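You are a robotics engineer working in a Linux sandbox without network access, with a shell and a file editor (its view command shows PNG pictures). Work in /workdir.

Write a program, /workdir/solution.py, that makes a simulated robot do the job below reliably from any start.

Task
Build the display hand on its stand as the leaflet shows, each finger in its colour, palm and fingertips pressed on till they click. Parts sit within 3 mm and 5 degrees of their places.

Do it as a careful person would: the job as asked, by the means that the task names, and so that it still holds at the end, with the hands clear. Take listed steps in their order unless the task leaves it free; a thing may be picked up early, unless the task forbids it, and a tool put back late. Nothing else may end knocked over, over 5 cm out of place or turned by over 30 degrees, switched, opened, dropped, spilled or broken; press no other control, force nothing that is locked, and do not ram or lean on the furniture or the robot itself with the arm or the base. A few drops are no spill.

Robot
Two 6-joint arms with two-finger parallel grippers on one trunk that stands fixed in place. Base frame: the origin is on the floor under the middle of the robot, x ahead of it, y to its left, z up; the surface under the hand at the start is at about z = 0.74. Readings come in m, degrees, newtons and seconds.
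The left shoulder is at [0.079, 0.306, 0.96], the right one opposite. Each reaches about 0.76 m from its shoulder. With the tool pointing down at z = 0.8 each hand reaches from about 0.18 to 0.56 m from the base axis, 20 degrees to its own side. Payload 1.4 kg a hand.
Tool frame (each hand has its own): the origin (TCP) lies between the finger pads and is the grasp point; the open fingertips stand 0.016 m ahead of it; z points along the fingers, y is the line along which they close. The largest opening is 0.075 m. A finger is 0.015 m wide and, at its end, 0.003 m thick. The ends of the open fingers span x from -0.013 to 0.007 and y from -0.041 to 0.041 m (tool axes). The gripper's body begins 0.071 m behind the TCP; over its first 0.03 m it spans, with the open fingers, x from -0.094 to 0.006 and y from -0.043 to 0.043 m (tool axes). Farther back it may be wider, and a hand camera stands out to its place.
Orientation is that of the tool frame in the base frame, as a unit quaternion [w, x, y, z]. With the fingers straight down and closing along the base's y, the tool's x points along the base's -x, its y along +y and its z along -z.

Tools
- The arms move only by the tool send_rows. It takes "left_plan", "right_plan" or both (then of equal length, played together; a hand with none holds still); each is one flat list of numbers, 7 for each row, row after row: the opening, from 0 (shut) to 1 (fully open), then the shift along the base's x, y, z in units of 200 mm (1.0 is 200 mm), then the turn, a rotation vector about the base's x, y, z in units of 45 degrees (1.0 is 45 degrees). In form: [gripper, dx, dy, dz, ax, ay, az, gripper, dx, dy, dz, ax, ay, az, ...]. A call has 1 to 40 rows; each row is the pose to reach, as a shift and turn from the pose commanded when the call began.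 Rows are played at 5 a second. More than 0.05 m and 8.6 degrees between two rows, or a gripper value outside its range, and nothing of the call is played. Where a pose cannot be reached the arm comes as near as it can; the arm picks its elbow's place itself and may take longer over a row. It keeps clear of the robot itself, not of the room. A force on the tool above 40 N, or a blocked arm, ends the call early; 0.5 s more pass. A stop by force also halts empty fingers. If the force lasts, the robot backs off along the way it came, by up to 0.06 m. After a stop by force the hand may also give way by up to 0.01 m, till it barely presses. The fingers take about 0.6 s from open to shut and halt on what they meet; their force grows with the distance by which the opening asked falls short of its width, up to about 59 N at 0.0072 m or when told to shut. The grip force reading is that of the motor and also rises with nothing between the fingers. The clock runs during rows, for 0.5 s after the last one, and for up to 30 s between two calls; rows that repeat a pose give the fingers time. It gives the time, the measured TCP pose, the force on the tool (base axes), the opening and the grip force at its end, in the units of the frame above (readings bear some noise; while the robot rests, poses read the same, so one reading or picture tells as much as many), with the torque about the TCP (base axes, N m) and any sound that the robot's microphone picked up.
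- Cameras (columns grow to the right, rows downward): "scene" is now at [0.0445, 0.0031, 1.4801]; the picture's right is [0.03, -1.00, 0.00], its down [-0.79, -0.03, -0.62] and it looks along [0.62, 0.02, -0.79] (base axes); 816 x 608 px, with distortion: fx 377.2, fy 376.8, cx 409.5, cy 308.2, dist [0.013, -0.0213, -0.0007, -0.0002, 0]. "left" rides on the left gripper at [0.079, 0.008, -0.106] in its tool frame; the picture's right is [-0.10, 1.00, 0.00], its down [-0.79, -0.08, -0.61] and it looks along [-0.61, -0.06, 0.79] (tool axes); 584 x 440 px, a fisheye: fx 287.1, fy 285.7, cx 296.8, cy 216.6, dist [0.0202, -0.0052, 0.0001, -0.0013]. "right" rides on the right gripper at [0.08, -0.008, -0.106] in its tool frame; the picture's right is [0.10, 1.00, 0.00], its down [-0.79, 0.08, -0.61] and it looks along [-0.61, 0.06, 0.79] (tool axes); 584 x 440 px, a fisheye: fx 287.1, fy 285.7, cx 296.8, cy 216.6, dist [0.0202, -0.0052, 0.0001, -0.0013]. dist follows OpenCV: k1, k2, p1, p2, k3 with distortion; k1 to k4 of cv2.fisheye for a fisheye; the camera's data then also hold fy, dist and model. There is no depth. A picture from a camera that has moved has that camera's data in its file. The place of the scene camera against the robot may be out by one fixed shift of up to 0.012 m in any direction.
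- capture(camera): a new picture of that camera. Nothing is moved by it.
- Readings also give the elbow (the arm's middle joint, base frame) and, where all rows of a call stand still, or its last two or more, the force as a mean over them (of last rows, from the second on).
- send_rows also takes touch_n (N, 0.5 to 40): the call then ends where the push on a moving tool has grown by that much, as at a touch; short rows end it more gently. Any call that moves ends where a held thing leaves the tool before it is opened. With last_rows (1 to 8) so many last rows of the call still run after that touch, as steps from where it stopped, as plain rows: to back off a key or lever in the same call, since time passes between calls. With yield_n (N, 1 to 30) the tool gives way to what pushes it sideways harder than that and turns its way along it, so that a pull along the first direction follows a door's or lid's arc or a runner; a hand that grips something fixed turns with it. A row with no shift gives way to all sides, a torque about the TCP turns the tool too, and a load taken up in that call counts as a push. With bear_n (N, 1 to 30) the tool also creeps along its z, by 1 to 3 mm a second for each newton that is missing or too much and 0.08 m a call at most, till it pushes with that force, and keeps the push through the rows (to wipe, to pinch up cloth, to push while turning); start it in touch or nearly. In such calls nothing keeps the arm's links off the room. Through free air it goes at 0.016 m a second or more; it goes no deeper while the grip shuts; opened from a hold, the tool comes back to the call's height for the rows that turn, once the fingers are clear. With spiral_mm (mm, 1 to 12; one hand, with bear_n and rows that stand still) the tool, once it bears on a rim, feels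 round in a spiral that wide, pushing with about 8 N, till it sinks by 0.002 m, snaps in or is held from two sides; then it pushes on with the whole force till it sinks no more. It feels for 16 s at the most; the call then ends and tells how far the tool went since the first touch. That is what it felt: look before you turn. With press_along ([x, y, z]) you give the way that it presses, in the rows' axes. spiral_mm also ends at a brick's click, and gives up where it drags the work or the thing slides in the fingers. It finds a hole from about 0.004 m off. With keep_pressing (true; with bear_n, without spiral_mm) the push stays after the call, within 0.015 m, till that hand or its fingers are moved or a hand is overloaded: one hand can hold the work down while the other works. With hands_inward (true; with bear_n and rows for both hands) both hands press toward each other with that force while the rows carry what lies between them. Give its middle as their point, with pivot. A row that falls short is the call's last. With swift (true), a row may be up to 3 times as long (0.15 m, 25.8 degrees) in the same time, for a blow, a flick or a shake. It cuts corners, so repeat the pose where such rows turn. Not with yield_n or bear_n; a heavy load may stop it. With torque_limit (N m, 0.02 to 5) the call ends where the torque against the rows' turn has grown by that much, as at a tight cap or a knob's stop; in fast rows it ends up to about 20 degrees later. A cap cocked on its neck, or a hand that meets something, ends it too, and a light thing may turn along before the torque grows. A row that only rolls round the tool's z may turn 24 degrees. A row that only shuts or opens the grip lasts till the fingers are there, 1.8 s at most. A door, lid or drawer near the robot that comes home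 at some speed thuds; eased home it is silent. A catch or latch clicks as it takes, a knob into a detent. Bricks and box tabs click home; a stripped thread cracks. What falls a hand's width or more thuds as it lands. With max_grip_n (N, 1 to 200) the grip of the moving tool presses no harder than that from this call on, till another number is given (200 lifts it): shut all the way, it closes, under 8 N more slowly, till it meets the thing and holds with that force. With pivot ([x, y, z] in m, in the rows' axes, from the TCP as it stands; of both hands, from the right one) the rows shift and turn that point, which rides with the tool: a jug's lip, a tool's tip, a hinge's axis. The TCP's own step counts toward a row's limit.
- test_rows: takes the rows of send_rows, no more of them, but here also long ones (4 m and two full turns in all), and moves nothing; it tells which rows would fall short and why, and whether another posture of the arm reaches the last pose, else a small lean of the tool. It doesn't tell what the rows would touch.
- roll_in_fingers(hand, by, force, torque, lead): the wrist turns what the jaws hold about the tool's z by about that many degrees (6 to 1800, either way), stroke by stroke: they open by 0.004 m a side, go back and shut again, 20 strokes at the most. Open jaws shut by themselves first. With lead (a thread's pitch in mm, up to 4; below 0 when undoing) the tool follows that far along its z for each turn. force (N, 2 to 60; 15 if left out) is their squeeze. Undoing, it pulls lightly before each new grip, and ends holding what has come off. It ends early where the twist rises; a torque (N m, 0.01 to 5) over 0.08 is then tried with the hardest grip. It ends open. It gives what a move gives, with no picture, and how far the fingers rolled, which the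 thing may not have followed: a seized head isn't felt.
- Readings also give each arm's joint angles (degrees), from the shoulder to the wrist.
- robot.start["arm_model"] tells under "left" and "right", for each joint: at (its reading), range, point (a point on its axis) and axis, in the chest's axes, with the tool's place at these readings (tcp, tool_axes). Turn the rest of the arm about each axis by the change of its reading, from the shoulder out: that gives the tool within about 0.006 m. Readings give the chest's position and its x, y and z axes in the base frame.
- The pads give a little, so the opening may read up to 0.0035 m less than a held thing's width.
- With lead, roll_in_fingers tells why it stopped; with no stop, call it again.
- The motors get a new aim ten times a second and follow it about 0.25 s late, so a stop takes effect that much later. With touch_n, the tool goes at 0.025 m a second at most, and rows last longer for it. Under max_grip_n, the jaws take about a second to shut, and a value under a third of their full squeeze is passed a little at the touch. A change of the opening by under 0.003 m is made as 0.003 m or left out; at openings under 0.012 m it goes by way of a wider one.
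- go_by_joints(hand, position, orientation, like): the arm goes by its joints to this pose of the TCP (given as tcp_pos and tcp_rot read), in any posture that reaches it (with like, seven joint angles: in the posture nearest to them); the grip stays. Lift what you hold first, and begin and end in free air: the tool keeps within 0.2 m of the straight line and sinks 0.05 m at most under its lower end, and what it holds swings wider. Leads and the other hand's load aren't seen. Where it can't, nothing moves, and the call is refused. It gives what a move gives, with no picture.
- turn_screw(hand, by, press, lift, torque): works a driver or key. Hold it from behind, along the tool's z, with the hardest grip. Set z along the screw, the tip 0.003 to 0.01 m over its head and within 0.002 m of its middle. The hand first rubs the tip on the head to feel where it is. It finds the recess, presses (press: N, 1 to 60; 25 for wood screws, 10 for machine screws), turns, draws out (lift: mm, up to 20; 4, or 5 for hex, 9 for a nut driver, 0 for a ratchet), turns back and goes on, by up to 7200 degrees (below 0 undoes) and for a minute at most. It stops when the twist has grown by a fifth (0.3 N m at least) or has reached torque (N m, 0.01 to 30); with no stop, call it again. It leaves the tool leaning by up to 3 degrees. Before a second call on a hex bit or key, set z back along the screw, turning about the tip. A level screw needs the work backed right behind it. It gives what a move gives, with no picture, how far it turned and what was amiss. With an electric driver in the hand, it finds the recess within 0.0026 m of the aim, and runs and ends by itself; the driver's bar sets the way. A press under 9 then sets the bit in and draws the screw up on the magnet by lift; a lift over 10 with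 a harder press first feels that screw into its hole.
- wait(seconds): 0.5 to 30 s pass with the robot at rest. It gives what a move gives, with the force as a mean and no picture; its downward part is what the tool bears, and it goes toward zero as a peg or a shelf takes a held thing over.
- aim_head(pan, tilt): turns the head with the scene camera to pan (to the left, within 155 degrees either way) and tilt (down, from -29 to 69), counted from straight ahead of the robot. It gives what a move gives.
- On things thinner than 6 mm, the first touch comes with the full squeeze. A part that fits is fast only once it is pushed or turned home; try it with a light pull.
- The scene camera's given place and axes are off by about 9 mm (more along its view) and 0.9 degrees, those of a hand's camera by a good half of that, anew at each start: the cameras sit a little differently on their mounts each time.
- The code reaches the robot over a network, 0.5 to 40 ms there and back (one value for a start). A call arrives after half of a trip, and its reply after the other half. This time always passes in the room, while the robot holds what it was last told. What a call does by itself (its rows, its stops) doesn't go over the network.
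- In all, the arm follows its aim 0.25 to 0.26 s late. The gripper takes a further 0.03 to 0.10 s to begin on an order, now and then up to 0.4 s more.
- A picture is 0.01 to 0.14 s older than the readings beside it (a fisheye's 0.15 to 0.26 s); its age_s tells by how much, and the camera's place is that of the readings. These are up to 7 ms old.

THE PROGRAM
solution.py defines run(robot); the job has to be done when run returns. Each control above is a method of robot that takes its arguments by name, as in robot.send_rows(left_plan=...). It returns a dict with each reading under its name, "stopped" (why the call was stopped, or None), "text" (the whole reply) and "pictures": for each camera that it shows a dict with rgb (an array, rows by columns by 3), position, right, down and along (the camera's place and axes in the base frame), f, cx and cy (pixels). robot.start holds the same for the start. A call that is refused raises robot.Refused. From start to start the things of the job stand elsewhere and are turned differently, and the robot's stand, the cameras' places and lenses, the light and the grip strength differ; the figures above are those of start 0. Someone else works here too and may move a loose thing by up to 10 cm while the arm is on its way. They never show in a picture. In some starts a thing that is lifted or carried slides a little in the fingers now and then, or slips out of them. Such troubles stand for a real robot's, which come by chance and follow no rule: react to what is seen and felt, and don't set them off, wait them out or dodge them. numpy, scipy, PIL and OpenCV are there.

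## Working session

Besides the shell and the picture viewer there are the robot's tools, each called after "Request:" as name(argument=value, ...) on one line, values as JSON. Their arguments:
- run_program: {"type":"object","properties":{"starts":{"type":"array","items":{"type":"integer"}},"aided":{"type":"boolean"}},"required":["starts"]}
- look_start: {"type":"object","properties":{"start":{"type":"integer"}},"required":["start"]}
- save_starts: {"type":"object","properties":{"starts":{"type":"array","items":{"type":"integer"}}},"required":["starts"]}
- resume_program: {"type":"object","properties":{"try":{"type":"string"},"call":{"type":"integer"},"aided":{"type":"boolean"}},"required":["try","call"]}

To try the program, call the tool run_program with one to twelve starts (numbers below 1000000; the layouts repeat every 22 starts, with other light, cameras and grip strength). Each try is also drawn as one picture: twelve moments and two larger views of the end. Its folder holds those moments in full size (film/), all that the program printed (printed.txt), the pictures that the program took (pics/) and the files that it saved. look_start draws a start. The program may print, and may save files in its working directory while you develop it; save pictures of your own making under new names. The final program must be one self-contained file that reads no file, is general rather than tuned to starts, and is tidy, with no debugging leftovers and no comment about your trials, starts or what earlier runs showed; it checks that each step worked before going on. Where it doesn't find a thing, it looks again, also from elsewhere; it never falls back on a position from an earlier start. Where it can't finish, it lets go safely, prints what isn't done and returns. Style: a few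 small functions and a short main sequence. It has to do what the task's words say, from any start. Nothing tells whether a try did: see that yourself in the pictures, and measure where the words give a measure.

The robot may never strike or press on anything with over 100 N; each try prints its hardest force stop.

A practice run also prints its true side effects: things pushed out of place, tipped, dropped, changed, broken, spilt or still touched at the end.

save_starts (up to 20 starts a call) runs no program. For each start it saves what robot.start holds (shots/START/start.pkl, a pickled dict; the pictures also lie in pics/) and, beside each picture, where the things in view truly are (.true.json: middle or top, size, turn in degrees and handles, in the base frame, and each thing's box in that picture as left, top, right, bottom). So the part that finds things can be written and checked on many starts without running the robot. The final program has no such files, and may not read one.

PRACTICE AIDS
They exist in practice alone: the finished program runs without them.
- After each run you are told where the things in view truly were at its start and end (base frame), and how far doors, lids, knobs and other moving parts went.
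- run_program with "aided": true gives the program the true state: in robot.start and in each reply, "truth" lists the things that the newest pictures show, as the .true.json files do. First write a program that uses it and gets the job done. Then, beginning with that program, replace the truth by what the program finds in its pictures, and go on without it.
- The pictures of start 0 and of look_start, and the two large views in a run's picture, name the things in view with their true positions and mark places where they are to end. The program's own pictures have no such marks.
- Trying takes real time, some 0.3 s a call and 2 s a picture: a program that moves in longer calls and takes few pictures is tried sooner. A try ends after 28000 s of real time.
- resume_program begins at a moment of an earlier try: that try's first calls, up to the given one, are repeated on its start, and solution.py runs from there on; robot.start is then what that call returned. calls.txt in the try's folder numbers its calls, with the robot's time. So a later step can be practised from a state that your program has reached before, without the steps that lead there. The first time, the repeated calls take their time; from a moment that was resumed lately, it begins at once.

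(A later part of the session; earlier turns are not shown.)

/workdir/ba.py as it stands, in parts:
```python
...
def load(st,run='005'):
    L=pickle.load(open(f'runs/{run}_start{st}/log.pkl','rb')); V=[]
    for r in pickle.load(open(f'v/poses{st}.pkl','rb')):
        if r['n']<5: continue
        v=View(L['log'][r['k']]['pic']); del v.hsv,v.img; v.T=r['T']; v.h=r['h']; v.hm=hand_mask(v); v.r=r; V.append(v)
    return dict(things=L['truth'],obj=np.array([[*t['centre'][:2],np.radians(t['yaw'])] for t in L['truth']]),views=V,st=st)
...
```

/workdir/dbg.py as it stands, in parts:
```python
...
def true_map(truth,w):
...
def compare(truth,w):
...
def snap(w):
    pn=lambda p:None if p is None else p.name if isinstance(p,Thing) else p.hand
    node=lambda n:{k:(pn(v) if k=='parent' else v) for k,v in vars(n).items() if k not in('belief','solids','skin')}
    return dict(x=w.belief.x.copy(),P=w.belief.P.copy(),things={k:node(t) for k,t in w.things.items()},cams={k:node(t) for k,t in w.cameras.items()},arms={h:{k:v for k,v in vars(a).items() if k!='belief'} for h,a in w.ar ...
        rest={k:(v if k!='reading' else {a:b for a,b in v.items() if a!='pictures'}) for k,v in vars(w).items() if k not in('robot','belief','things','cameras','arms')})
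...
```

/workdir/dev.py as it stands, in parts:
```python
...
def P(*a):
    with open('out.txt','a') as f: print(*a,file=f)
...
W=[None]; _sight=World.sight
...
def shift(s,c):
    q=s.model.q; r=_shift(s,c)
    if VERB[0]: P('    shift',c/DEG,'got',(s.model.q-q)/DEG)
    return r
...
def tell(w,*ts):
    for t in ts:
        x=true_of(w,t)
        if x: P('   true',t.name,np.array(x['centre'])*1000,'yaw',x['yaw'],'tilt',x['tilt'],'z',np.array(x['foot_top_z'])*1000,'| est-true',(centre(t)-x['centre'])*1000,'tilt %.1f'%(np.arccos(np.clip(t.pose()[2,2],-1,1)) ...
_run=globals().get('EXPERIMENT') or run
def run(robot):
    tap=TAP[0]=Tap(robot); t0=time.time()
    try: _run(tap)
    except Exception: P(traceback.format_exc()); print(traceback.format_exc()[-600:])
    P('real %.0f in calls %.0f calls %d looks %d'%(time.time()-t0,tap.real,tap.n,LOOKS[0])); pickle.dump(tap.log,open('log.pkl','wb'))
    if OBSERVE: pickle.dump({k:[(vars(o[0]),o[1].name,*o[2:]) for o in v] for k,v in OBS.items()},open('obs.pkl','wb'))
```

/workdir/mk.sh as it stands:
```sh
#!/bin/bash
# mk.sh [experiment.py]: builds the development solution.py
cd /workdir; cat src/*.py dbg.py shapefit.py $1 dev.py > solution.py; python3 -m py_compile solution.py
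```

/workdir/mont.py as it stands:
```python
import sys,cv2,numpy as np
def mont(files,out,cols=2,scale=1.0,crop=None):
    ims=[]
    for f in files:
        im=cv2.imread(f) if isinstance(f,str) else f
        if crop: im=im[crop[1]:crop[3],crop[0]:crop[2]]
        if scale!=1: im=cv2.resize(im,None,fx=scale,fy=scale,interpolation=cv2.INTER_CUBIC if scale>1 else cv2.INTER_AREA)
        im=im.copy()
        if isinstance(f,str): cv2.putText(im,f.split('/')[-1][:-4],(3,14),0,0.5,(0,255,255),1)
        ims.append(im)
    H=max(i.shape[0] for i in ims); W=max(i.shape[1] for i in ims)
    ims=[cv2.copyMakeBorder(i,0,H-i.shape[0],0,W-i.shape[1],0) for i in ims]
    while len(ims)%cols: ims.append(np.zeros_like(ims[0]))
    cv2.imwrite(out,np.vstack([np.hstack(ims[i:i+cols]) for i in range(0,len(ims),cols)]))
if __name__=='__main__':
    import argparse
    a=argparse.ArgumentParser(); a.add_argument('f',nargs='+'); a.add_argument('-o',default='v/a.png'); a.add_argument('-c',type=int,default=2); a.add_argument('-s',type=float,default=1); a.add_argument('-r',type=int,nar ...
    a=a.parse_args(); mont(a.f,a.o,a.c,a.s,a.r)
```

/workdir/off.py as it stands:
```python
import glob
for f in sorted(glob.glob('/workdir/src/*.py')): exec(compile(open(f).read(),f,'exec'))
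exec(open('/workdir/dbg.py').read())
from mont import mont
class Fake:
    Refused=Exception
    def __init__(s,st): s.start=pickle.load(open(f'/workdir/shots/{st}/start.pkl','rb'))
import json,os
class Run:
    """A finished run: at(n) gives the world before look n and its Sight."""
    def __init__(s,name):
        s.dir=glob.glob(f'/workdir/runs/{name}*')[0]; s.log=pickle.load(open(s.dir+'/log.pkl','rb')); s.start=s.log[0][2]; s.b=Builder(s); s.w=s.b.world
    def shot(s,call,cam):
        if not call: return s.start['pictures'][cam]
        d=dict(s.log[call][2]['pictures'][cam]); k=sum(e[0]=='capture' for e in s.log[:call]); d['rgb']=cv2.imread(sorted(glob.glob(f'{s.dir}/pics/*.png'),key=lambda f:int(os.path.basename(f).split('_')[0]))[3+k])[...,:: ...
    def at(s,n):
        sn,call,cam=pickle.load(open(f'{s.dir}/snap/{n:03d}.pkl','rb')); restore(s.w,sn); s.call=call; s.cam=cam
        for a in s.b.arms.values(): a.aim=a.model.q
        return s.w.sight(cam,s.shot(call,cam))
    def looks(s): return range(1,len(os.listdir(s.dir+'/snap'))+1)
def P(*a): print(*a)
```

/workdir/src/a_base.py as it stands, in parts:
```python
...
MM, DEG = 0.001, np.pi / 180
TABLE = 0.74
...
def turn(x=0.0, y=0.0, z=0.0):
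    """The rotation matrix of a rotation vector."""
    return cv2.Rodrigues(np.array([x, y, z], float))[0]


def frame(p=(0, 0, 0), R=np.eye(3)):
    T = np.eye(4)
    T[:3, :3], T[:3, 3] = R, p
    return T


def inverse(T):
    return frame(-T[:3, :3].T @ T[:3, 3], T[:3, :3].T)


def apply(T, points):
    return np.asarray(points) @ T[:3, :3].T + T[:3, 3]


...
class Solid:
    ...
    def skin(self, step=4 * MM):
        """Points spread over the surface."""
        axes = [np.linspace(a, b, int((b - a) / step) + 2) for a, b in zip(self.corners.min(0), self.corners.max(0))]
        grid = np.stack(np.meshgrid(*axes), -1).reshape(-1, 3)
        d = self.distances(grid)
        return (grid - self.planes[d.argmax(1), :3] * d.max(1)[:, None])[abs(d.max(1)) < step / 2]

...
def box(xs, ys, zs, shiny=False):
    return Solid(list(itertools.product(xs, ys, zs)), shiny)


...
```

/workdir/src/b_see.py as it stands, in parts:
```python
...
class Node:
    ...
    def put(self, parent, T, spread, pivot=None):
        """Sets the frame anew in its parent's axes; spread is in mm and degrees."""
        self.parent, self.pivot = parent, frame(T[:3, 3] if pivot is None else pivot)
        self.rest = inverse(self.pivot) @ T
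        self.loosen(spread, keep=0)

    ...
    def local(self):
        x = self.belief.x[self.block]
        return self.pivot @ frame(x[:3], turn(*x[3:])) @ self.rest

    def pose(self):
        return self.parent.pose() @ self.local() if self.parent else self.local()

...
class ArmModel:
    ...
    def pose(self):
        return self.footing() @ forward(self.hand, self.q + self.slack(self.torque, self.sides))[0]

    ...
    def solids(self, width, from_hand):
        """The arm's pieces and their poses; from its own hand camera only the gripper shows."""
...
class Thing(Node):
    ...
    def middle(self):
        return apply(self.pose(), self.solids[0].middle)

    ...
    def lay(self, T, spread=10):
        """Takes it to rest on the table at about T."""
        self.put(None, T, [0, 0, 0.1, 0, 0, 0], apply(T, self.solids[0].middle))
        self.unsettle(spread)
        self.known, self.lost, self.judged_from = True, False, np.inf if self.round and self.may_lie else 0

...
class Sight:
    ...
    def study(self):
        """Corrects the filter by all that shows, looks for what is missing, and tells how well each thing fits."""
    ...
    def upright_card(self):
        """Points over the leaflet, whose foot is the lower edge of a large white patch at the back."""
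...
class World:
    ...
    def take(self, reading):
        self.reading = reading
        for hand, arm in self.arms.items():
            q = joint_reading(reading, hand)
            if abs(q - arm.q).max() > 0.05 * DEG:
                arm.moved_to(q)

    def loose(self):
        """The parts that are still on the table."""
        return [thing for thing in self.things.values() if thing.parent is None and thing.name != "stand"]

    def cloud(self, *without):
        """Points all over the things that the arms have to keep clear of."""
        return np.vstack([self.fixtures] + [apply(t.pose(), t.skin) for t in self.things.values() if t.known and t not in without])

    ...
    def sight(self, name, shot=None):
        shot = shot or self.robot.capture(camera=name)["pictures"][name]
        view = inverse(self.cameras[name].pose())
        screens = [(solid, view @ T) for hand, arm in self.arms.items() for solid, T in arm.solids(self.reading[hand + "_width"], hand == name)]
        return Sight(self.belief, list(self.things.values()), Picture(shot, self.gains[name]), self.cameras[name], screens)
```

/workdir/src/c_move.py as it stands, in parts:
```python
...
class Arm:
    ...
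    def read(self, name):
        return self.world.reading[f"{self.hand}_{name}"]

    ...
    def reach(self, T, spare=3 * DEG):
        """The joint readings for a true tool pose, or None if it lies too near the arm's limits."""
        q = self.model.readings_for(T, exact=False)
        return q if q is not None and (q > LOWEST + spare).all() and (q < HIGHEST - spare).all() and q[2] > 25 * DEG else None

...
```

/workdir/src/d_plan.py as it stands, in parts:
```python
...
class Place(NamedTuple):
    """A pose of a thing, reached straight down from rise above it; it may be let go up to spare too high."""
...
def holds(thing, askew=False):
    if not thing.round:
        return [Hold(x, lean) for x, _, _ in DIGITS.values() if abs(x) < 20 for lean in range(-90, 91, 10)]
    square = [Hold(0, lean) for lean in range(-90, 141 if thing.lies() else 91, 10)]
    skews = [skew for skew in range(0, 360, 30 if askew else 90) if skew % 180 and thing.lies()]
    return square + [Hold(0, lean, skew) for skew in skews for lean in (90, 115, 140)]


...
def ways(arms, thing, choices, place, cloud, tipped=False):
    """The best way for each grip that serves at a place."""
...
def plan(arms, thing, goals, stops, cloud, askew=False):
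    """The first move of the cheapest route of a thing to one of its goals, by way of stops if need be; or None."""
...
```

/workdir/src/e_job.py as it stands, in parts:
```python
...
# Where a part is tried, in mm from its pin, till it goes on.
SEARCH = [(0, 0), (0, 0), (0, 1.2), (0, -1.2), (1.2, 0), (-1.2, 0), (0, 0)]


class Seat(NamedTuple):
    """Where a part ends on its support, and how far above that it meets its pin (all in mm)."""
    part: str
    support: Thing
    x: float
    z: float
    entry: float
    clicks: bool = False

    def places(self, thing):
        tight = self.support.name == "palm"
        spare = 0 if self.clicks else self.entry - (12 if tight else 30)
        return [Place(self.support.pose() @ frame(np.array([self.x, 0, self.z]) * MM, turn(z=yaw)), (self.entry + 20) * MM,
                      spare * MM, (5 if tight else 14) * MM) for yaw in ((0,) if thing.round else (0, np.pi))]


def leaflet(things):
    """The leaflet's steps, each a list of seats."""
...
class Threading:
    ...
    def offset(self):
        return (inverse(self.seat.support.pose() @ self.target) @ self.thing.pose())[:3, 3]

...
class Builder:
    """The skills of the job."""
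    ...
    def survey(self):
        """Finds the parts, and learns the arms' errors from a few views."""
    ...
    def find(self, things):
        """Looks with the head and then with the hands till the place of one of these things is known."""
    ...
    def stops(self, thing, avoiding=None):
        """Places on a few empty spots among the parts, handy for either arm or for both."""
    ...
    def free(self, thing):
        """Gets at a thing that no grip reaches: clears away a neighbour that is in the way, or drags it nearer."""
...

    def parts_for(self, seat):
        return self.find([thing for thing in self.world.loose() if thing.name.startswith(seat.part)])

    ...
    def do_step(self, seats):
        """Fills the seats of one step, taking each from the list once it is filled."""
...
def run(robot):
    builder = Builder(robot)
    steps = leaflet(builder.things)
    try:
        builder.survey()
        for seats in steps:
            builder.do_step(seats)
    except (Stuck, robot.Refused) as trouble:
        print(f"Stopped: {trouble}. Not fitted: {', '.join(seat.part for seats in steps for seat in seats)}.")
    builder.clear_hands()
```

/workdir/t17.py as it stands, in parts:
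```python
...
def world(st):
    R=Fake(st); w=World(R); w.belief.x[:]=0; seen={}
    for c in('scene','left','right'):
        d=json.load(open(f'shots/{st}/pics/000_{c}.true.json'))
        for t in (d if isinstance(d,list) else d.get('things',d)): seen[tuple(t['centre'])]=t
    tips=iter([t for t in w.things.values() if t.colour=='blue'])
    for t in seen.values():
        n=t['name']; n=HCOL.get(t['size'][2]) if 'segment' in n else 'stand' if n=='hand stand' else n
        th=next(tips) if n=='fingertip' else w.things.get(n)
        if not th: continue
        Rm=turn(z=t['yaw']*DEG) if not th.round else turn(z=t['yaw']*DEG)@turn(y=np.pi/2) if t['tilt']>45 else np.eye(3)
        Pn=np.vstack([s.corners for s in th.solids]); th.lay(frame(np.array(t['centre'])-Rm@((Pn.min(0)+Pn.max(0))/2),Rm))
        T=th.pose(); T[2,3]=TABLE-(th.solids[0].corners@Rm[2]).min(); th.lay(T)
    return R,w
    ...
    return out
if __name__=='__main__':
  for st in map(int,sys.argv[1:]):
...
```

```bash
cd /workdir && export OMP_NUM_THREADS=1; cat > t23.py <<'E'
exec(open('off.py').read())
def build(st):
    R=Fake(st); b=Builder(R); w=b.world
    for c in('scene','left','right','scene'): w.sight(c,R.start['pictures'][c]).study()
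    w.fixtures=w.sight('scene',R.start['pictures']['scene']).upright_card()
    seen={}
    for c in('scene','left','right'):
        d=json.load(open(f'shots/{st}/pics/000_{c}.true.json'))
        for t in (d if isinstance(d,list) else d.get('things',d)): seen[tuple(t['centre'])]=t
    truth=list(seen.values()); _,G=compare(truth,w)
    for t in w.things.values():
        if t.known: t.lay(G@t.pose())
    for n,t in true_map(truth,w).items():
        th=w.things[n]
        if 'tip' in n and np.linalg.norm(th.middle()-t['centre'])>.03: continue
        Rm=turn(z=t['yaw']*DEG) if not th.round else turn(z=t['yaw']*DEG)@turn(y=np.pi/2) if t['tilt']>45 else np.eye(3)
        Pn=np.vstack([s.corners for s in th.solids]); T=frame(np.array(t['centre'])-Rm@((Pn.min(0)+Pn.max(0))/2),Rm); T[2,3]=TABLE-(th.solids[0].corners@Rm[2]).min(); th.lay(T)
    for a in w.arms.values(): w.belief.x[a.base]=0; w.belief.x[a.errors]=0
    b.area=ConvexHull([t.middle()[:2] for t in w.things.values() if t.known]).equations
    for t in w.things.values(): t.may_lie=True
    return b
out=[]
def short(n): s=n.split(); return s[0][0]+s[1][0] if len(s)==3 else s[-1][0]
def carry(b,m,seat=None):
    g=m.grip; target=m.put.tool@inverse(m.take.tool)@m.take.place.T
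    s=f"{short(m.thing.name)}:{g.hand[0]}{g.hold.lean}"+(f'/{g.hold.skew}' if g.hold.skew else '')
    if seat: m.thing.put(seat.support,inverse(seat.support.pose())@target,[0]*6); s+='(%.1f)'%m.cost
    else: m.thing.lay(m.put.place.T); s+='>' if m.put.place.T[2,2]>.5 else '~'
    if not seat or m.cost>1.2 or 'tip' in m.thing.name: out.append(s)
Builder.carry=carry
def drag(b,t,arm,tool,pull): out.append('DRAG '+short(t.name)); t.lay(frame(pull*.8)@t.pose())
Builder.drag=drag; Builder.overview=lambda s:0; Builder.view=lambda *a:0
if __name__=='__main__':
  for st in map(int,sys.argv[1:]):
    t0=time.time(); b=build(st); out.clear()
    for seats in leaflet(b.things):
        while seats:
            try: b.do_step(seats)
            except Stuck as e:
                t=[t for t in b.world.loose() if t.name.startswith(seats[0].part)][0]; s=seats.pop(0)
                out.append('?'+short(t.name) if 'found' in str(e) else 'STUCK '+str(e)+str(t.middle())); t.put(s.support,inverse(s.support.pose())@s.places(t)[0].T,[0]*6); t.known=True; t.lost=False
    print(st,'%.0fs'%(time.time()-t0),' '.join(out),flush=True)
E
(python3 t23.py 0 1 2 3 4 5 6 7 8 9 10 > /tmp/a.txt 2>&1 & python3 t23.py 11 12 13 14 15 16 17 18 19 20 21 > /tmp/b.txt 2>&1; wait); cat /tmp/a.txt /tmp/b.txt | cut -c1-330
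```

```text
0 42s 1:l90(1.3) 5:r70(1.2) 2:l-40(1.8) 3:l-90~ 3:r60(1.3) 4:l140/90~ 4:r80(1.2)
1 25s r:r30(1.2) 1:l70(1.3) 3:r80(1.2) 2:l80(1.3) 5:l-40(1.7) 4:r-90~ 4:r90(1.2)
2 20s 2:l-70(1.2) 4:r-60(1.4) 5:l-40(1.3) 3:l-40(1.5) 1:r60(2.2)
3 33s 5:r90(1.1) 3:l60(1.2) 1:r90(1.1) 4:l-50> 4:l10(0.4) 2:r60(2.4)
4 77s p:r40> DRAG r r:r50(1.4) 2:l-70(1.4) 5:r90(1.1) 1:l-60(1.4) 4:r90(1.1) 3:l-90~ 3:r90(1.1)
5 23s p:r70(1.3) 1:r90(1.1) 3:l70(1.1) 5:l80(1.1) 4:r60(1.5) 2:l90/90~ 2:l80(1.1)
6 16s 3:l60(1.1) 2:l70(1.1) 1:r90(1.2) 5:r60(1.8) 4:r60(2.3)
7 17s 1:l60(1.2) 3:r80(1.3) 5:l-70(1.4) 2:r-70(1.6) 4:l60(2.0)
8 26s sp:l50(1.4) 4:l80(1.2) 3:r60(1.4) 5:r60(1.4) 2:l60(1.7) 1:r140/90~ 1:r60(1.3)
9 22s 2:l-70(1.3) 4:r90(1.0) 1:l-70(1.4) 3:r60(1.8) 5:l90~ 5:r80(1.1)
10 15s 2:l-60(2.2) 3:l80(1.1) 4:l60(1.4) 1:l80(1.3) ?5
11 27s 1:l-40(1.3) 4:r90(1.1) 3:r70(1.2) 2:l60(1.6) 5:l-50(1.8)
12 24s 2:r80(1.1) 3:l70(1.3) 4:r90(1.1) 5:r80(1.3) 1:r-50> 1:l30(0.7)
13 27s 4:l80(1.1) 2:r-70(1.3) 5:l80(1.4) 1:r60(1.4) 3:l-50> 3:r10(0.4)
14 54s p:l80> r:r50(1.4) STUCK the long purple segment can't be reached[ 0.66 -0.    0.75] sg:r50(1.3) 5:r90(1.2) 3:r80(1.4) 2:l60(2.1) 4:l-90~ 4:l90(1.2) 1:l140/150~ 1:l90(1.2)
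15 36s 5:l80(1.1) 4:r-70(1.3) 2:r60(1.3) 3:r110~ 3:l80(1.1) 1:l140/270~ 1:l90(1.1)
16 35s r:r40(1.2) 2:l60(1.2) 3:r80(1.3) 5:l90(1.5) 4:r-90~ 4:l80(1.2) 1:r110~ 1:l90(1.2)
17 19s 5:l80(1.2) 4:r70(1.1) 3:l90(1.1) 2:r90(1.4) 1:r90(1.5)
18 27s 5:l80(1.1) 1:r90(1.9) 2:l-60(1.5) 4:l-50> 4:r10(0.5) 3:r90/330~ 3:l80(1.2)
19 52s 3:l-60(1.5) 2:r80(1.1) 1:l100~ 1:l80(1.1) 5:l115/90~ 5:r80(1.2) 4:l140/270~ 4:l70(1.4)
20 54s 3:r70> 3:r20(0.6) 4:l90(1.1) 5:l70(1.3) 2:l-90~ 2:r80(1.2) 1:l130~ 1:l90(1.1)
21 46s 4:l80(1.1) 5:r90~ 5:r70(1.1) 1:l90(1.4) 2:r90/270~ 2:l80(1.1) DRAG 3 3:r130~ 3:r80(1.1)
```

```bash
cd /workdir && export OMP_NUM_THREADS=1; python3 - <<'E'
p='/workdir/src/e_job.py'; s=open(p).read()
def rep(a,b):
    global s
    assert s.count(a)>=1,a
    s=s.replace(a,b,1)
rep('''    def parts_for(self, seat):''','''    def clear_site(self):
        """Fetches the finger parts that the finished hand would put out of reach."""
        arms, stand = self.arms.values(), self.things["stand"]
        site = np.vstack([self.world.fixtures, apply(stand.pose(), np.vstack([stand.skin, HAND_ROOM.skin(8 * MM)]))])
        for thing in [t for t in self.world.loose() if t.known and t.radius < 15 * MM and t.round]:
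            for _ in range(5):
                if ways(arms, thing, holds(thing, True), Place(thing.pose()), site):
                    break
                move = plan(arms, thing, self.stops(thing), [], self.world.cloud(thing), True)
                self.carry(move) if move else self.free(thing)
                self.find([thing])

    def parts_for(self, seat):''')
rep('''        builder.survey()
''','''        builder.survey()
        builder.clear_site()
''')
rep('''SEARCH = [''','''SEARCH = [''')
rep('''

class Seat(''','''HAND_ROOM = box((-80, 80), (-22, 22), (55, 205))


class Seat(''')
open(p,'w').write(s)
p='/workdir/t23.py'; s=open(p).read()
rep("out.clear()\n","out.clear()\n    try: b.clear_site()\n    except Stuck as e: out.append('CLEAR '+str(e))\n    out.append('|')\n")
open(p,'w').write(s)
p='/workdir/dev.py'; s=open(p).read()
rep("_run=globals()",'''def wrapm(cls,name,before=None,after=None):
    f=getattr(cls,name)
    def g(s,*a,**k):
        if before: before(s,*a,**k)
        try: r=f(s,*a,**k)
        except Slipped: P(f'  SLIP in {name} call',TAP[0].n); raise
        if after: after(s,r,*a,**k)
        return r
    setattr(cls,name,g)
def gs(g): return f"{g.hand[0]}{g.hold.lean}"+(f'/{g.hold.skew}' if g.hold.skew else '')
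def after_carry(s,r,m,seat=None):
    t=m.thing
    if seat and t.parent is seat.support: P('  SEATED',t.name,(t.local()[:3,3]/MM-(seat.x,0,seat.z)),'call',TAP[0].n)
    else: P('  NOW',t.name,t.middle(),t.pose()[:3,2],'lost' if t.lost else '')
    tell(s.world,t)
wrapm(Builder,'carry',lambda s,m,seat=None:P('MOVE',m.thing.name,gs(m.grip),'seat %d'%seat.x if seat else 'stop'+str(m.put.place.T[:2,3])+('up' if m.put.place.T[2,2]>.5 else 'lying'),'cost %.1f %.1f h %.0f'%(m.take.cost,m.put.cost,m.put.height/MM),'from',m.thing.middle()[:2],'call',TAP[0].n),after_carry)
wrapm(Builder,'drag',lambda s,t,a,*r:P('DRAG',t.name,a.hand,t.middle(),'call',TAP[0].n),lambda s,r,t,*a:P('  NOW',t.middle(),t.lost))
wrapm(Builder,'free',lambda s,t:P('FREE',t.name,t.middle(),'call',TAP[0].n))
wrapm(Builder,'overview',lambda s:P(' OVERVIEW',[t.name for t in s.things.values() if t.lost or not t.known]))
wrapm(Builder,'take',None,lambda s,r,a,m:P('  took' if r else '  NOT TAKEN','width',a.span))
wrapm(Threading,'attempt',None,lambda s,r,a,l:P('  in' if r else '  MISS',a,s.offset()/MM,s.arm.read('wrist_force')))
wrapm(Threading,'align',lambda s,a:globals().update(THR=s))
wrapm(Arm,'dip',None,lambda s,r,*a:P('   dip',THR.offset()/MM-(0,0,THR.seat.entry)))
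wrapm(Arm,'press',lambda s,*a:P('   press from',THR.offset()/MM),lambda s,r,*a:P('   click',r,'force',TAP[0].log[-2][2][s.hand+'_wrist_force']))
_run=globals()''')
rep("    if VERB[0]: P('    shift'","    if VERB[0]>1: P('    shift'")
rep("    try: _run(tap)\n","    try: _run(tap); P('END',[t.name for t in W[0].loose()])\n")
open(p,'w').write(s)
E
cat > s.sh <<'E'
#!/bin/bash
# s.sh run...: the notable lines
for r in "$@"; do for d in /workdir/runs/$r*; do echo "== $(basename $d) seated $(grep -c SEATED $d/out.txt) $(grep '^real' $d/out.txt)"; grep -v 'heard: snap' $d/out.txt | grep -E 'MISS|SLIP|NOT TAKEN|FREE|DRAG|OVERVIEW|NOW|stop\[|!|Error|Stuck|END \[.+\]' | sed 's/  */ /g; s/\[ /[/g; s/ \]/]/g' | cut -c1-${W:-150} | head -${N:-30}; grep Stopped $d/printed.txt; done; done
E
chmod +x s.sh; ./mk.sh; (python3 t23.py 14 > /tmp/a.txt 2>&1 & python3 t23.py 21 > /tmp/b.txt 2>&1; wait); cat /tmp/a.txt /tmp/b.txt | cut -c1-330
```

```text
14 60s lp:r50> | p:l80> r:r50(1.4) sg:r50(1.3) 5:r90(1.2) 3:r80(1.4) 2:l60(2.1) 4:l-90~ 4:l90(1.2) 1:l140/150~ 1:l90(1.2)
21 160s p:r40> DRAG 3 | 4:l80(1.1) 5:r90~ 5:r70(1.1) 1:l90(1.4) 2:r90/270~ 2:l80(1.1) 3:r130~ 3:r80(1.1)
```

Request:
run_program(starts=[0,1,2,3], aided=true)

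```text
start 0: the program ran to its end; ended at 566 s after 414 calls; force stops 0; side effects: hand purple tip is still touched; picture: runs/017_start0/film.png
truly, at the start (base frame, m): hand stand middle [0.476, -0.042, 0.777], turned -95.0 degrees; cuff middle [0.325, 0.005, 0.752], turned -53.0 degrees; wrist ring middle [0.423, -0.303, 0.747], turned 41.0 degrees; long finger segment middle [0.346, -0.074, 0.757], turned 131.0 degrees; long finger segment middle [0.562, -0.266, 0.755], turned -97.0 degrees; short finger segment middle [0.488, -0.18, 0.749], turned 12.0 degrees; long finger segment middle [0.416, -0.158, 0.758], turned -103.0 degrees; short finger segment middle [0.46, 0.37, 0.751], turned -42.0 degrees; long finger segment middle [0.369, 0.114, 0.756], turned -92.0 degrees; short finger segment middle [0.421, -0.418, 0.749], turned 13.0 degrees; long finger segment middle [0.366, -0.266, 0.752], turned -19.0 degrees; short finger segment middle [0.427, 0.234, 0.747], turned -82.0 degrees; palm middle [0.629, -0.149, 0.809], turned -69.0 degrees; fingertip middle [0.36, 0.375, 0.749], turned -177.0 degrees; fingertip middle [0.506, 0.138, 0.749], turned -61.0 degrees; fingertip middle [0.442, 0.131, 0.749], turned 160.0 degrees
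truly, at the end (base frame, m): hand stand middle [0.476, -0.042, 0.777], turned -95.0 degrees; cuff middle [0.476, -0.043, 0.766], turned 27.0 degrees; wrist ring middle [0.476, -0.043, 0.785], turned 175.0 degrees; long finger segment middle [0.481, 0.019, 0.846], turned 124.0 degrees; long finger segment middle [0.479, -0.006, 0.878], turned -28.0 degrees; short finger segment middle [0.479, -0.006, 0.903], turned 79.0 degrees; long finger segment middle [0.478, -0.03, 0.881], turned -81.0 degrees; short finger segment middle [0.477, -0.03, 0.91], turned -100.0 degrees; long finger segment middle [0.475, -0.054, 0.879], turned -89.0 degrees; short finger segment middle [0.474, -0.054, 0.904], turned 90.0 degrees; long finger segment middle [0.473, -0.078, 0.875], turned 42.0 degrees; short finger segment middle [0.472, -0.078, 0.895], turned -94.0 degrees; palm middle [0.477, -0.03, 0.862], turned -95.0 degrees; fingertip middle [0.36, 0.375, 0.749], turned -177.0 degrees; fingertip middle [0.444, 0.076, 0.748], turned -15.0 degrees; fingertip middle [0.481, 0.019, 0.873], turned 85.0 degrees
    self.world.look(arm.hand)
    ~~~~~~~~~~~~~~~^^^^^^^^^^
  File "solution.py", line 788, in look
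    return self.sight(name).study()
           ~~~~~~~~~~~~~~~~~~~~~~^^
  File "solution.py", line 1609, in study
    os.makedirs('snap',exist_ok=True); pickle.dump((snap(W[0]),TAP[0].n,arm.hand if arm else 'scene'),open(f'snap/{LOOKS[0]+1:03d}.pkl','wb'))
                                       ~~~~~~~~~~~^^^^^^^^^^^^^^^^^^^^^^^^^^^^^^^^^^^^^^^^^^^^^^^^^^^^^^^^^^^^^^^^^^^^^^^^^^^^^^^^^^^^^^^^^^^^
_pickle.PicklingError: Can't pickle <class '<run_path>.Grip'>: import of module '<run_path>' failed

start 1: the program ran to its end; ended at 556 s after 412 calls; force stops 0; side effects: hand green tip is still touched; picture: runs/017_start1/film.png
truly, at the start (base frame, m): hand stand middle [0.488, 0.061, 0.777], turned -105.0 degrees; cuff middle [0.258, 0.207, 0.752], turned 49.0 degrees; wrist ring middle [0.284, -0.314, 0.747], turned -3.0 degrees; long finger segment middle [0.329, 0.384, 0.757], turned 54.0 degrees; long finger segment middle [0.375, -0.109, 0.755], turned 160.0 degrees; short finger segment middle [0.612, 0.034, 0.749], turned 83.0 degrees; long finger segment middle [0.391, 0.046, 0.758], turned -75.0 degrees; short finger segment middle [0.517, 0.346, 0.751], turned -158.0 degrees; long finger segment middle [0.489, 0.475, 0.756], turned -113.0 degrees; short finger segment middle [0.544, -0.333, 0.749], turned -98.0 degrees; long finger segment middle [0.369, 0.185, 0.752], turned 158.0 degrees; short finger segment middle [0.483, 0.209, 0.747], turned 66.0 degrees; palm middle [0.463, -0.131, 0.809], turned -76.0 degrees; fingertip middle [0.265, 0.32, 0.749], turned -75.0 degrees; fingertip middle [0.519, -0.214, 0.749], turned -126.0 degrees; fingertip middle [0.367, 0.342, 0.749], turned 94.0 degrees
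truly, at the end (base frame, m): hand stand middle [0.488, 0.06, 0.777], turned -106.0 degrees; cuff middle [0.488, 0.06, 0.766], turned -34.0 degrees; wrist ring middle [0.488, 0.06, 0.785], turned -64.0 degrees; long finger segment middle [0.505, 0.119, 0.846], turned -53.0 degrees; long finger segment middle [0.498, 0.094, 0.878], turned 128.0 degrees; short finger segment middle [0.498, 0.095, 0.903], turned 95.0 degrees; long finger segment middle [0.491, 0.071, 0.881], turned -103.0 degrees; short finger segment middle [0.491, 0.072, 0.91], turned -173.0 degrees; long finger segment middle [0.485, 0.049, 0.879], turned -144.0 degrees; short finger segment middle [0.485, 0.048, 0.904], turned -20.0 degrees; long finger segment middle [0.478, 0.025, 0.875], turned 160.0 degrees; short finger segment middle [0.478, 0.026, 0.895], turned 3.0 degrees; palm middle [0.492, 0.072, 0.862], turned -106.0 degrees; fingertip middle [0.505, 0.119, 0.874], turned 119.0 degrees; fingertip middle [0.519, -0.214, 0.749], turned -126.0 degrees; fingertip middle [0.367, 0.342, 0.749], turned 94.0 degrees
    self.world.look(arm.hand)
    ~~~~~~~~~~~~~~~^^^^^^^^^^
  File "solution.py", line 788, in look
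    return self.sight(name).study()
           ~~~~~~~~~~~~~~~~~~~~~~^^
  File "solution.py", line 1609, in study
    os.makedirs('snap',exist_ok=True); pickle.dump((snap(W[0]),TAP[0].n,arm.hand if arm else 'scene'),open(f'snap/{LOOKS[0]+1:03d}.pkl','wb'))
                                       ~~~~~~~~~~~^^^^^^^^^^^^^^^^^^^^^^^^^^^^^^^^^^^^^^^^^^^^^^^^^^^^^^^^^^^^^^^^^^^^^^^^^^^^^^^^^^^^^^^^^^^^
_pickle.PicklingError: Can't pickle <class '<run_path>.Grip'>: import of module '<run_path>' failed

start 2: the program ran to its end; ended at 634 s after 453 calls; force stops 0; side effects: none; picture: runs/017_start2/film.png
truly, at the start (base frame, m): hand stand middle [0.28, 0.19, 0.777], turned -88.0 degrees; cuff middle [0.395, 0.394, 0.752], turned -140.0 degrees; wrist ring middle [0.324, -0.311, 0.747], turned -162.0 degrees; long finger segment middle [0.387, 0.221, 0.757], turned -164.0 degrees; long finger segment middle [0.593, -0.085, 0.755], turned 12.0 degrees; short finger segment middle [0.311, 0.003, 0.749], turned 37.0 degrees; long finger segment middle [0.45, -0.032, 0.758], turned 74.0 degrees; short finger segment middle [0.404, 0.112, 0.751], turned -128.0 degrees; long finger segment middle [0.379, 0.036, 0.756], turned -85.0 degrees; short finger segment middle [0.616, -0.271, 0.749], turned -129.0 degrees; long finger segment middle [0.463, 0.072, 0.752], turned 67.0 degrees; short finger segment middle [0.459, 0.126, 0.747], turned -92.0 degrees; palm middle [0.484, -0.202, 0.809], turned -88.0 degrees; fingertip middle [0.506, 0.015, 0.749], turned 143.0 degrees; fingertip middle [0.56, -0.13, 0.749], turned 157.0 degrees; fingertip middle [0.383, 0.502, 0.749], turned 151.0 degrees
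truly, at the end (base frame, m): hand stand middle [0.281, 0.191, 0.777], turned -87.0 degrees; cuff middle [0.28, 0.192, 0.766], turned 172.0 degrees; wrist ring middle [0.28, 0.191, 0.785], turned -98.0 degrees; long finger segment middle [0.277, 0.253, 0.846], turned -102.0 degrees; long finger segment middle [0.279, 0.227, 0.878], turned 59.0 degrees; short finger segment middle [0.279, 0.227, 0.903], turned -6.0 degrees; long finger segment middle [0.28, 0.204, 0.881], turned 44.0 degrees; short finger segment middle [0.28, 0.203, 0.91], turned -95.0 degrees; long finger segment middle [0.281, 0.18, 0.879], turned -107.0 degrees; short finger segment middle [0.281, 0.179, 0.904], turned -34.0 degrees; long finger segment middle [0.282, 0.156, 0.875], turned 87.0 degrees; short finger segment middle [0.282, 0.156, 0.895], turned -150.0 degrees; palm middle [0.28, 0.204, 0.862], turned -87.0 degrees; fingertip middle [0.278, 0.253, 0.873], turned 90.0 degrees; fingertip middle [0.28, 0.203, 0.932], turned 94.0 degrees; fingertip middle [0.282, 0.155, 0.913], turned -136.0 degrees

start 3: the program ran to its end; ended at 139 s after 71 calls; force stops 0; side effects: none; picture: runs/017_start3/film.png
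truly, at the start (base frame, m): hand stand middle [0.433, 0.188, 0.777], turned -25.0 degrees; cuff middle [0.264, 0.237, 0.752], turned -35.0 degrees; wrist ring middle [0.342, -0.098, 0.747], turned 42.0 degrees; long finger segment middle [0.34, 0.045, 0.757], turned -154.0 degrees; long finger segment middle [0.25, -0.271, 0.755], turned 179.0 degrees; short finger segment middle [0.391, 0.301, 0.749], turned 57.0 degrees; long finger segment middle [0.44, -0.08, 0.758], turned -81.0 degrees; short finger segment middle [0.303, 0.362, 0.751], turned -162.0 degrees; long finger segment middle [0.559, 0.306, 0.756], turned -63.0 degrees; short finger segment middle [0.395, -0.05, 0.749], turned 78.0 degrees; long finger segment middle [0.389, -0.273, 0.752], turned 51.0 degrees; short finger segment middle [0.535, 0.349, 0.747], turned -161.0 degrees; palm middle [0.478, -0.182, 0.809], turned -123.0 degrees; fingertip middle [0.474, 0.043, 0.749], turned -61.0 degrees; fingertip middle [0.336, -0.211, 0.749], turned 32.0 degrees; fingertip middle [0.238, 0.114, 0.749], turned -122.0 degrees
truly, at the end (base frame, m): hand stand middle [0.433, 0.188, 0.777], turned -25.0 degrees; cuff middle [0.433, 0.187, 0.766], turned -27.0 degrees; wrist ring middle [0.433, 0.188, 0.785], turned 31.0 degrees; long finger segment middle [0.34, 0.045, 0.757], turned -154.0 degrees; long finger segment middle [0.25, -0.271, 0.755], turned 179.0 degrees; short finger segment middle [0.391, 0.301, 0.749], turned 57.0 degrees; long finger segment middle [0.44, -0.08, 0.758], turned -81.0 degrees; short finger segment middle [0.395, -0.05, 0.749], turned 78.0 degrees; long finger segment middle [0.389, -0.273, 0.752], turned 51.0 degrees; palm middle [0.478, -0.182, 0.809], turned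 -123.0 degrees; fingertip middle [0.474, 0.043, 0.749], turned -61.0 degrees; fingertip middle [0.336, -0.211, 0.749], turned 32.0 degrees; fingertip middle [0.238, 0.114, 0.749], turned -122.0 degrees; fingertip middle [0.373, -0.386, 0.749], turned -28.0 degrees; fingertip middle [0.519, -0.059, 0.749], turned 94.0 degrees; leaflet middle [0.758, 0.32, 0.873], turned -72.0 degrees
    self.world.look(arm.hand)
    ~~~~~~~~~~~~~~~^^^^^^^^^^
  File "solution.py", line 788, in look
    return self.sight(name).study()
           ~~~~~~~~~~~~~~~~~~~~~~^^
  File "solution.py", line 1609, in study
    os.makedirs('snap',exist_ok=True); pickle.dump((snap(W[0]),TAP[0].n,arm.hand if arm else 'scene'),open(f'snap/{LOOKS[0]+1:03d}.pkl','wb'))
                                       ~~~~~~~~~~~^^^^^^^^^^^^^^^^^^^^^^^^^^^^^^^^^^^^^^^^^^^^^^^^^^^^^^^^^^^^^^^^^^^^^^^^^^^^^^^^^^^^^^^^^^^^
_pickle.PicklingError: Can't pickle <class '<run_path>.Grip'>: import of module '<run_path>' failed
```

```bash
cd /workdir; sed -i "s/if k not in('belief','solids','skin')}/if k not in('belief','solids','skin','failures')}/" dbg.py; ./s.sh 017
```

```text
== 017_start0 seated 13 real 543 in calls 454 calls 414 looks 118
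MOVE fingertip 4 l140/60 stop[0.34 -0.2]lying cost 1.3 1.2 h 0 from [0.59 -0.03] call 20
 NOW fingertip 4 [0.35 -0.19 0.75] [1. -0.01 0.] 
 NOT TAKEN width 0.0358
 NOW palm [0.64 -0.17 0.77] [0. 0. 1.] 
 NOT TAKEN width 0.0179
 NOW fingertip 1 [0.46 0.09 0.75] [-1. 0. 0.] 
 ! 350 stopped in row 5 (right hand): the arm was blocked; the commanded pose is now the measured one ['stops so far: 1', 'stopped in row 5 (right han
 ! 351 None ['stops so far: 1']
 MISS (0, 0) [0.12 -0.55 5.72] [-1.1, 0.0, -1.0]
 ! 352 None ['stops so far: 1']
 ! 354 None ['stops so far: 1']
 ! 355 None ['stops so far: 1']
 ! 357 None ['stops so far: 1']
 ! 358 None ['stops so far: 1']
 ! 359 None ['stops so far: 1']
 ! 360 stopped in row 5 (right hand): the arm was blocked; the commanded pose is now the measured one ['stops so far: 2', 'stopped in row 5 (right han
 ! 361 None ['stops so far: 2']
 MISS (0, 0) [-0.34 -0.36 5.12] [1.4, 0.2, -1.7]
 ! 362 None ['stops so far: 2']
 ! 364 None ['stops so far: 2']
 ! 366 None ['stops so far: 2']
 ! 367 None ['stops so far: 2']
 ! 368 None ['stops so far: 2']
 ! 369 stopped in row 5 (right hand): the arm was blocked; the commanded pose is now the measured one ['stops so far: 3', 'stopped in row 5 (right han
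 ! 370 None ['stops so far: 3']
 MISS (0, 1.2) [-0.31 0.06 5.84] [-1.3, -0.9, -1.6]
 ! 371 None ['stops so far: 3']
 ! 373 None ['stops so far: 3']
 ! 374 None ['stops so far: 3']
 ! 376 None ['stops so far: 3']
== 017_start1 seated 13 real 560 in calls 485 calls 412 looks 113
 NOT TAKEN width 0.0518
 NOW palm [0.48 -0.14 0.77] [0. 0. 1.] 
 NOT TAKEN width 0.0181
 NOW short green segment [0.58 -0.36 0.75] [0. 0. 1.] 
 NOT TAKEN width 0.0181
 NOW short green segment [0.6 -0.38 0.75] [0. 0. 1.] 
 ! 323 None ['stops so far: 1']
 ! 324 None ['stops so far: 1']
 ! 325 None ['stops so far: 1']
 ! 327 None ['stops so far: 1']
 ! 328 None ['stops so far: 1']
 ! 330 None ['stops so far: 1']
 ! 332 None ['stops so far: 1']
 ! 333 None ['stops so far: 1']
 ! 334 None ['stops so far: 1']
 ! 335 None ['stops so far: 1']
 ! 336 None ['stops so far: 1']
 ! 337 None ['stops so far: 1']
 ! 339 None ['stops so far: 1']
 ! 341 None ['stops so far: 1']
 ! 342 None ['stops so far: 1']
 ! 343 None ['stops so far: 1']
 ! 345 None ['stops so far: 1']
 ! 346 None ['stops so far: 1']
 ! 347 None ['stops so far: 1']
 ! 348 stopped in row 5 (right hand): the arm was blocked; the commanded pose is now the measured one ['stops so far: 2', 'stopped in row 5 (right han
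 ! 349 None ['stops so far: 2']
 MISS (0, 0) [-0.2 0.02 9.2] [0.8, 0.8, -0.2]
 ! 350 None ['stops so far: 2']
 ! 352 None ['stops so far: 2']
== 017_start2 seated 17 real 625 in calls 496 calls 453 looks 129
 MISS (0, 0) [0.32 1.12 59.31] [-0.5, 0.5, 4.0]
 ! 345 None ["left hand out of reach, approached as far as the arm can: row 2 (row 2: the arm would meet the robot's body; short by 0.009 m and 2.0 de
 MISS (0, 0) [-0.79 -1.31 5.57] [2.2, -1.9, 4.3]
 ! 354 None ["left hand out of reach, approached as far as the arm can: row 3 (row 3: the arm would meet the robot's body; short by 0.007 m and 2.0 de
 MISS (0, 0) [-0.6 -1.14 4.37] [-1.3, -0.4, 9.2]
 ! 361 None ["left hand out of reach, approached as far as the arm can: row 2 (row 2: the arm would meet the robot's body; short by 0.01 m and 2.0 deg
 MISS (0, 1.2) [-0.7 -0.75 4.69] [-0.6, 1.3, 9.7]
 OVERVIEW []
MOVE fingertip 4 r-50 stop[0.29 0.]up cost 0.8 3.4 h 0 from [0.43 -0.1] call 386
 NOW fingertip 4 [0.29 0. 0.75] [0. 0. 1.] 
== 017_start3 seated 2 real 168 in calls 78 calls 71 looks 24
 NOT TAKEN width 0.0
 NOW palm [0.76 0.12 0.77] [0. 0. 1.] 
_pickle.PicklingError: Can't pickle <class '<run_path>.Grip'>: import of module '<run_path>' failed
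```

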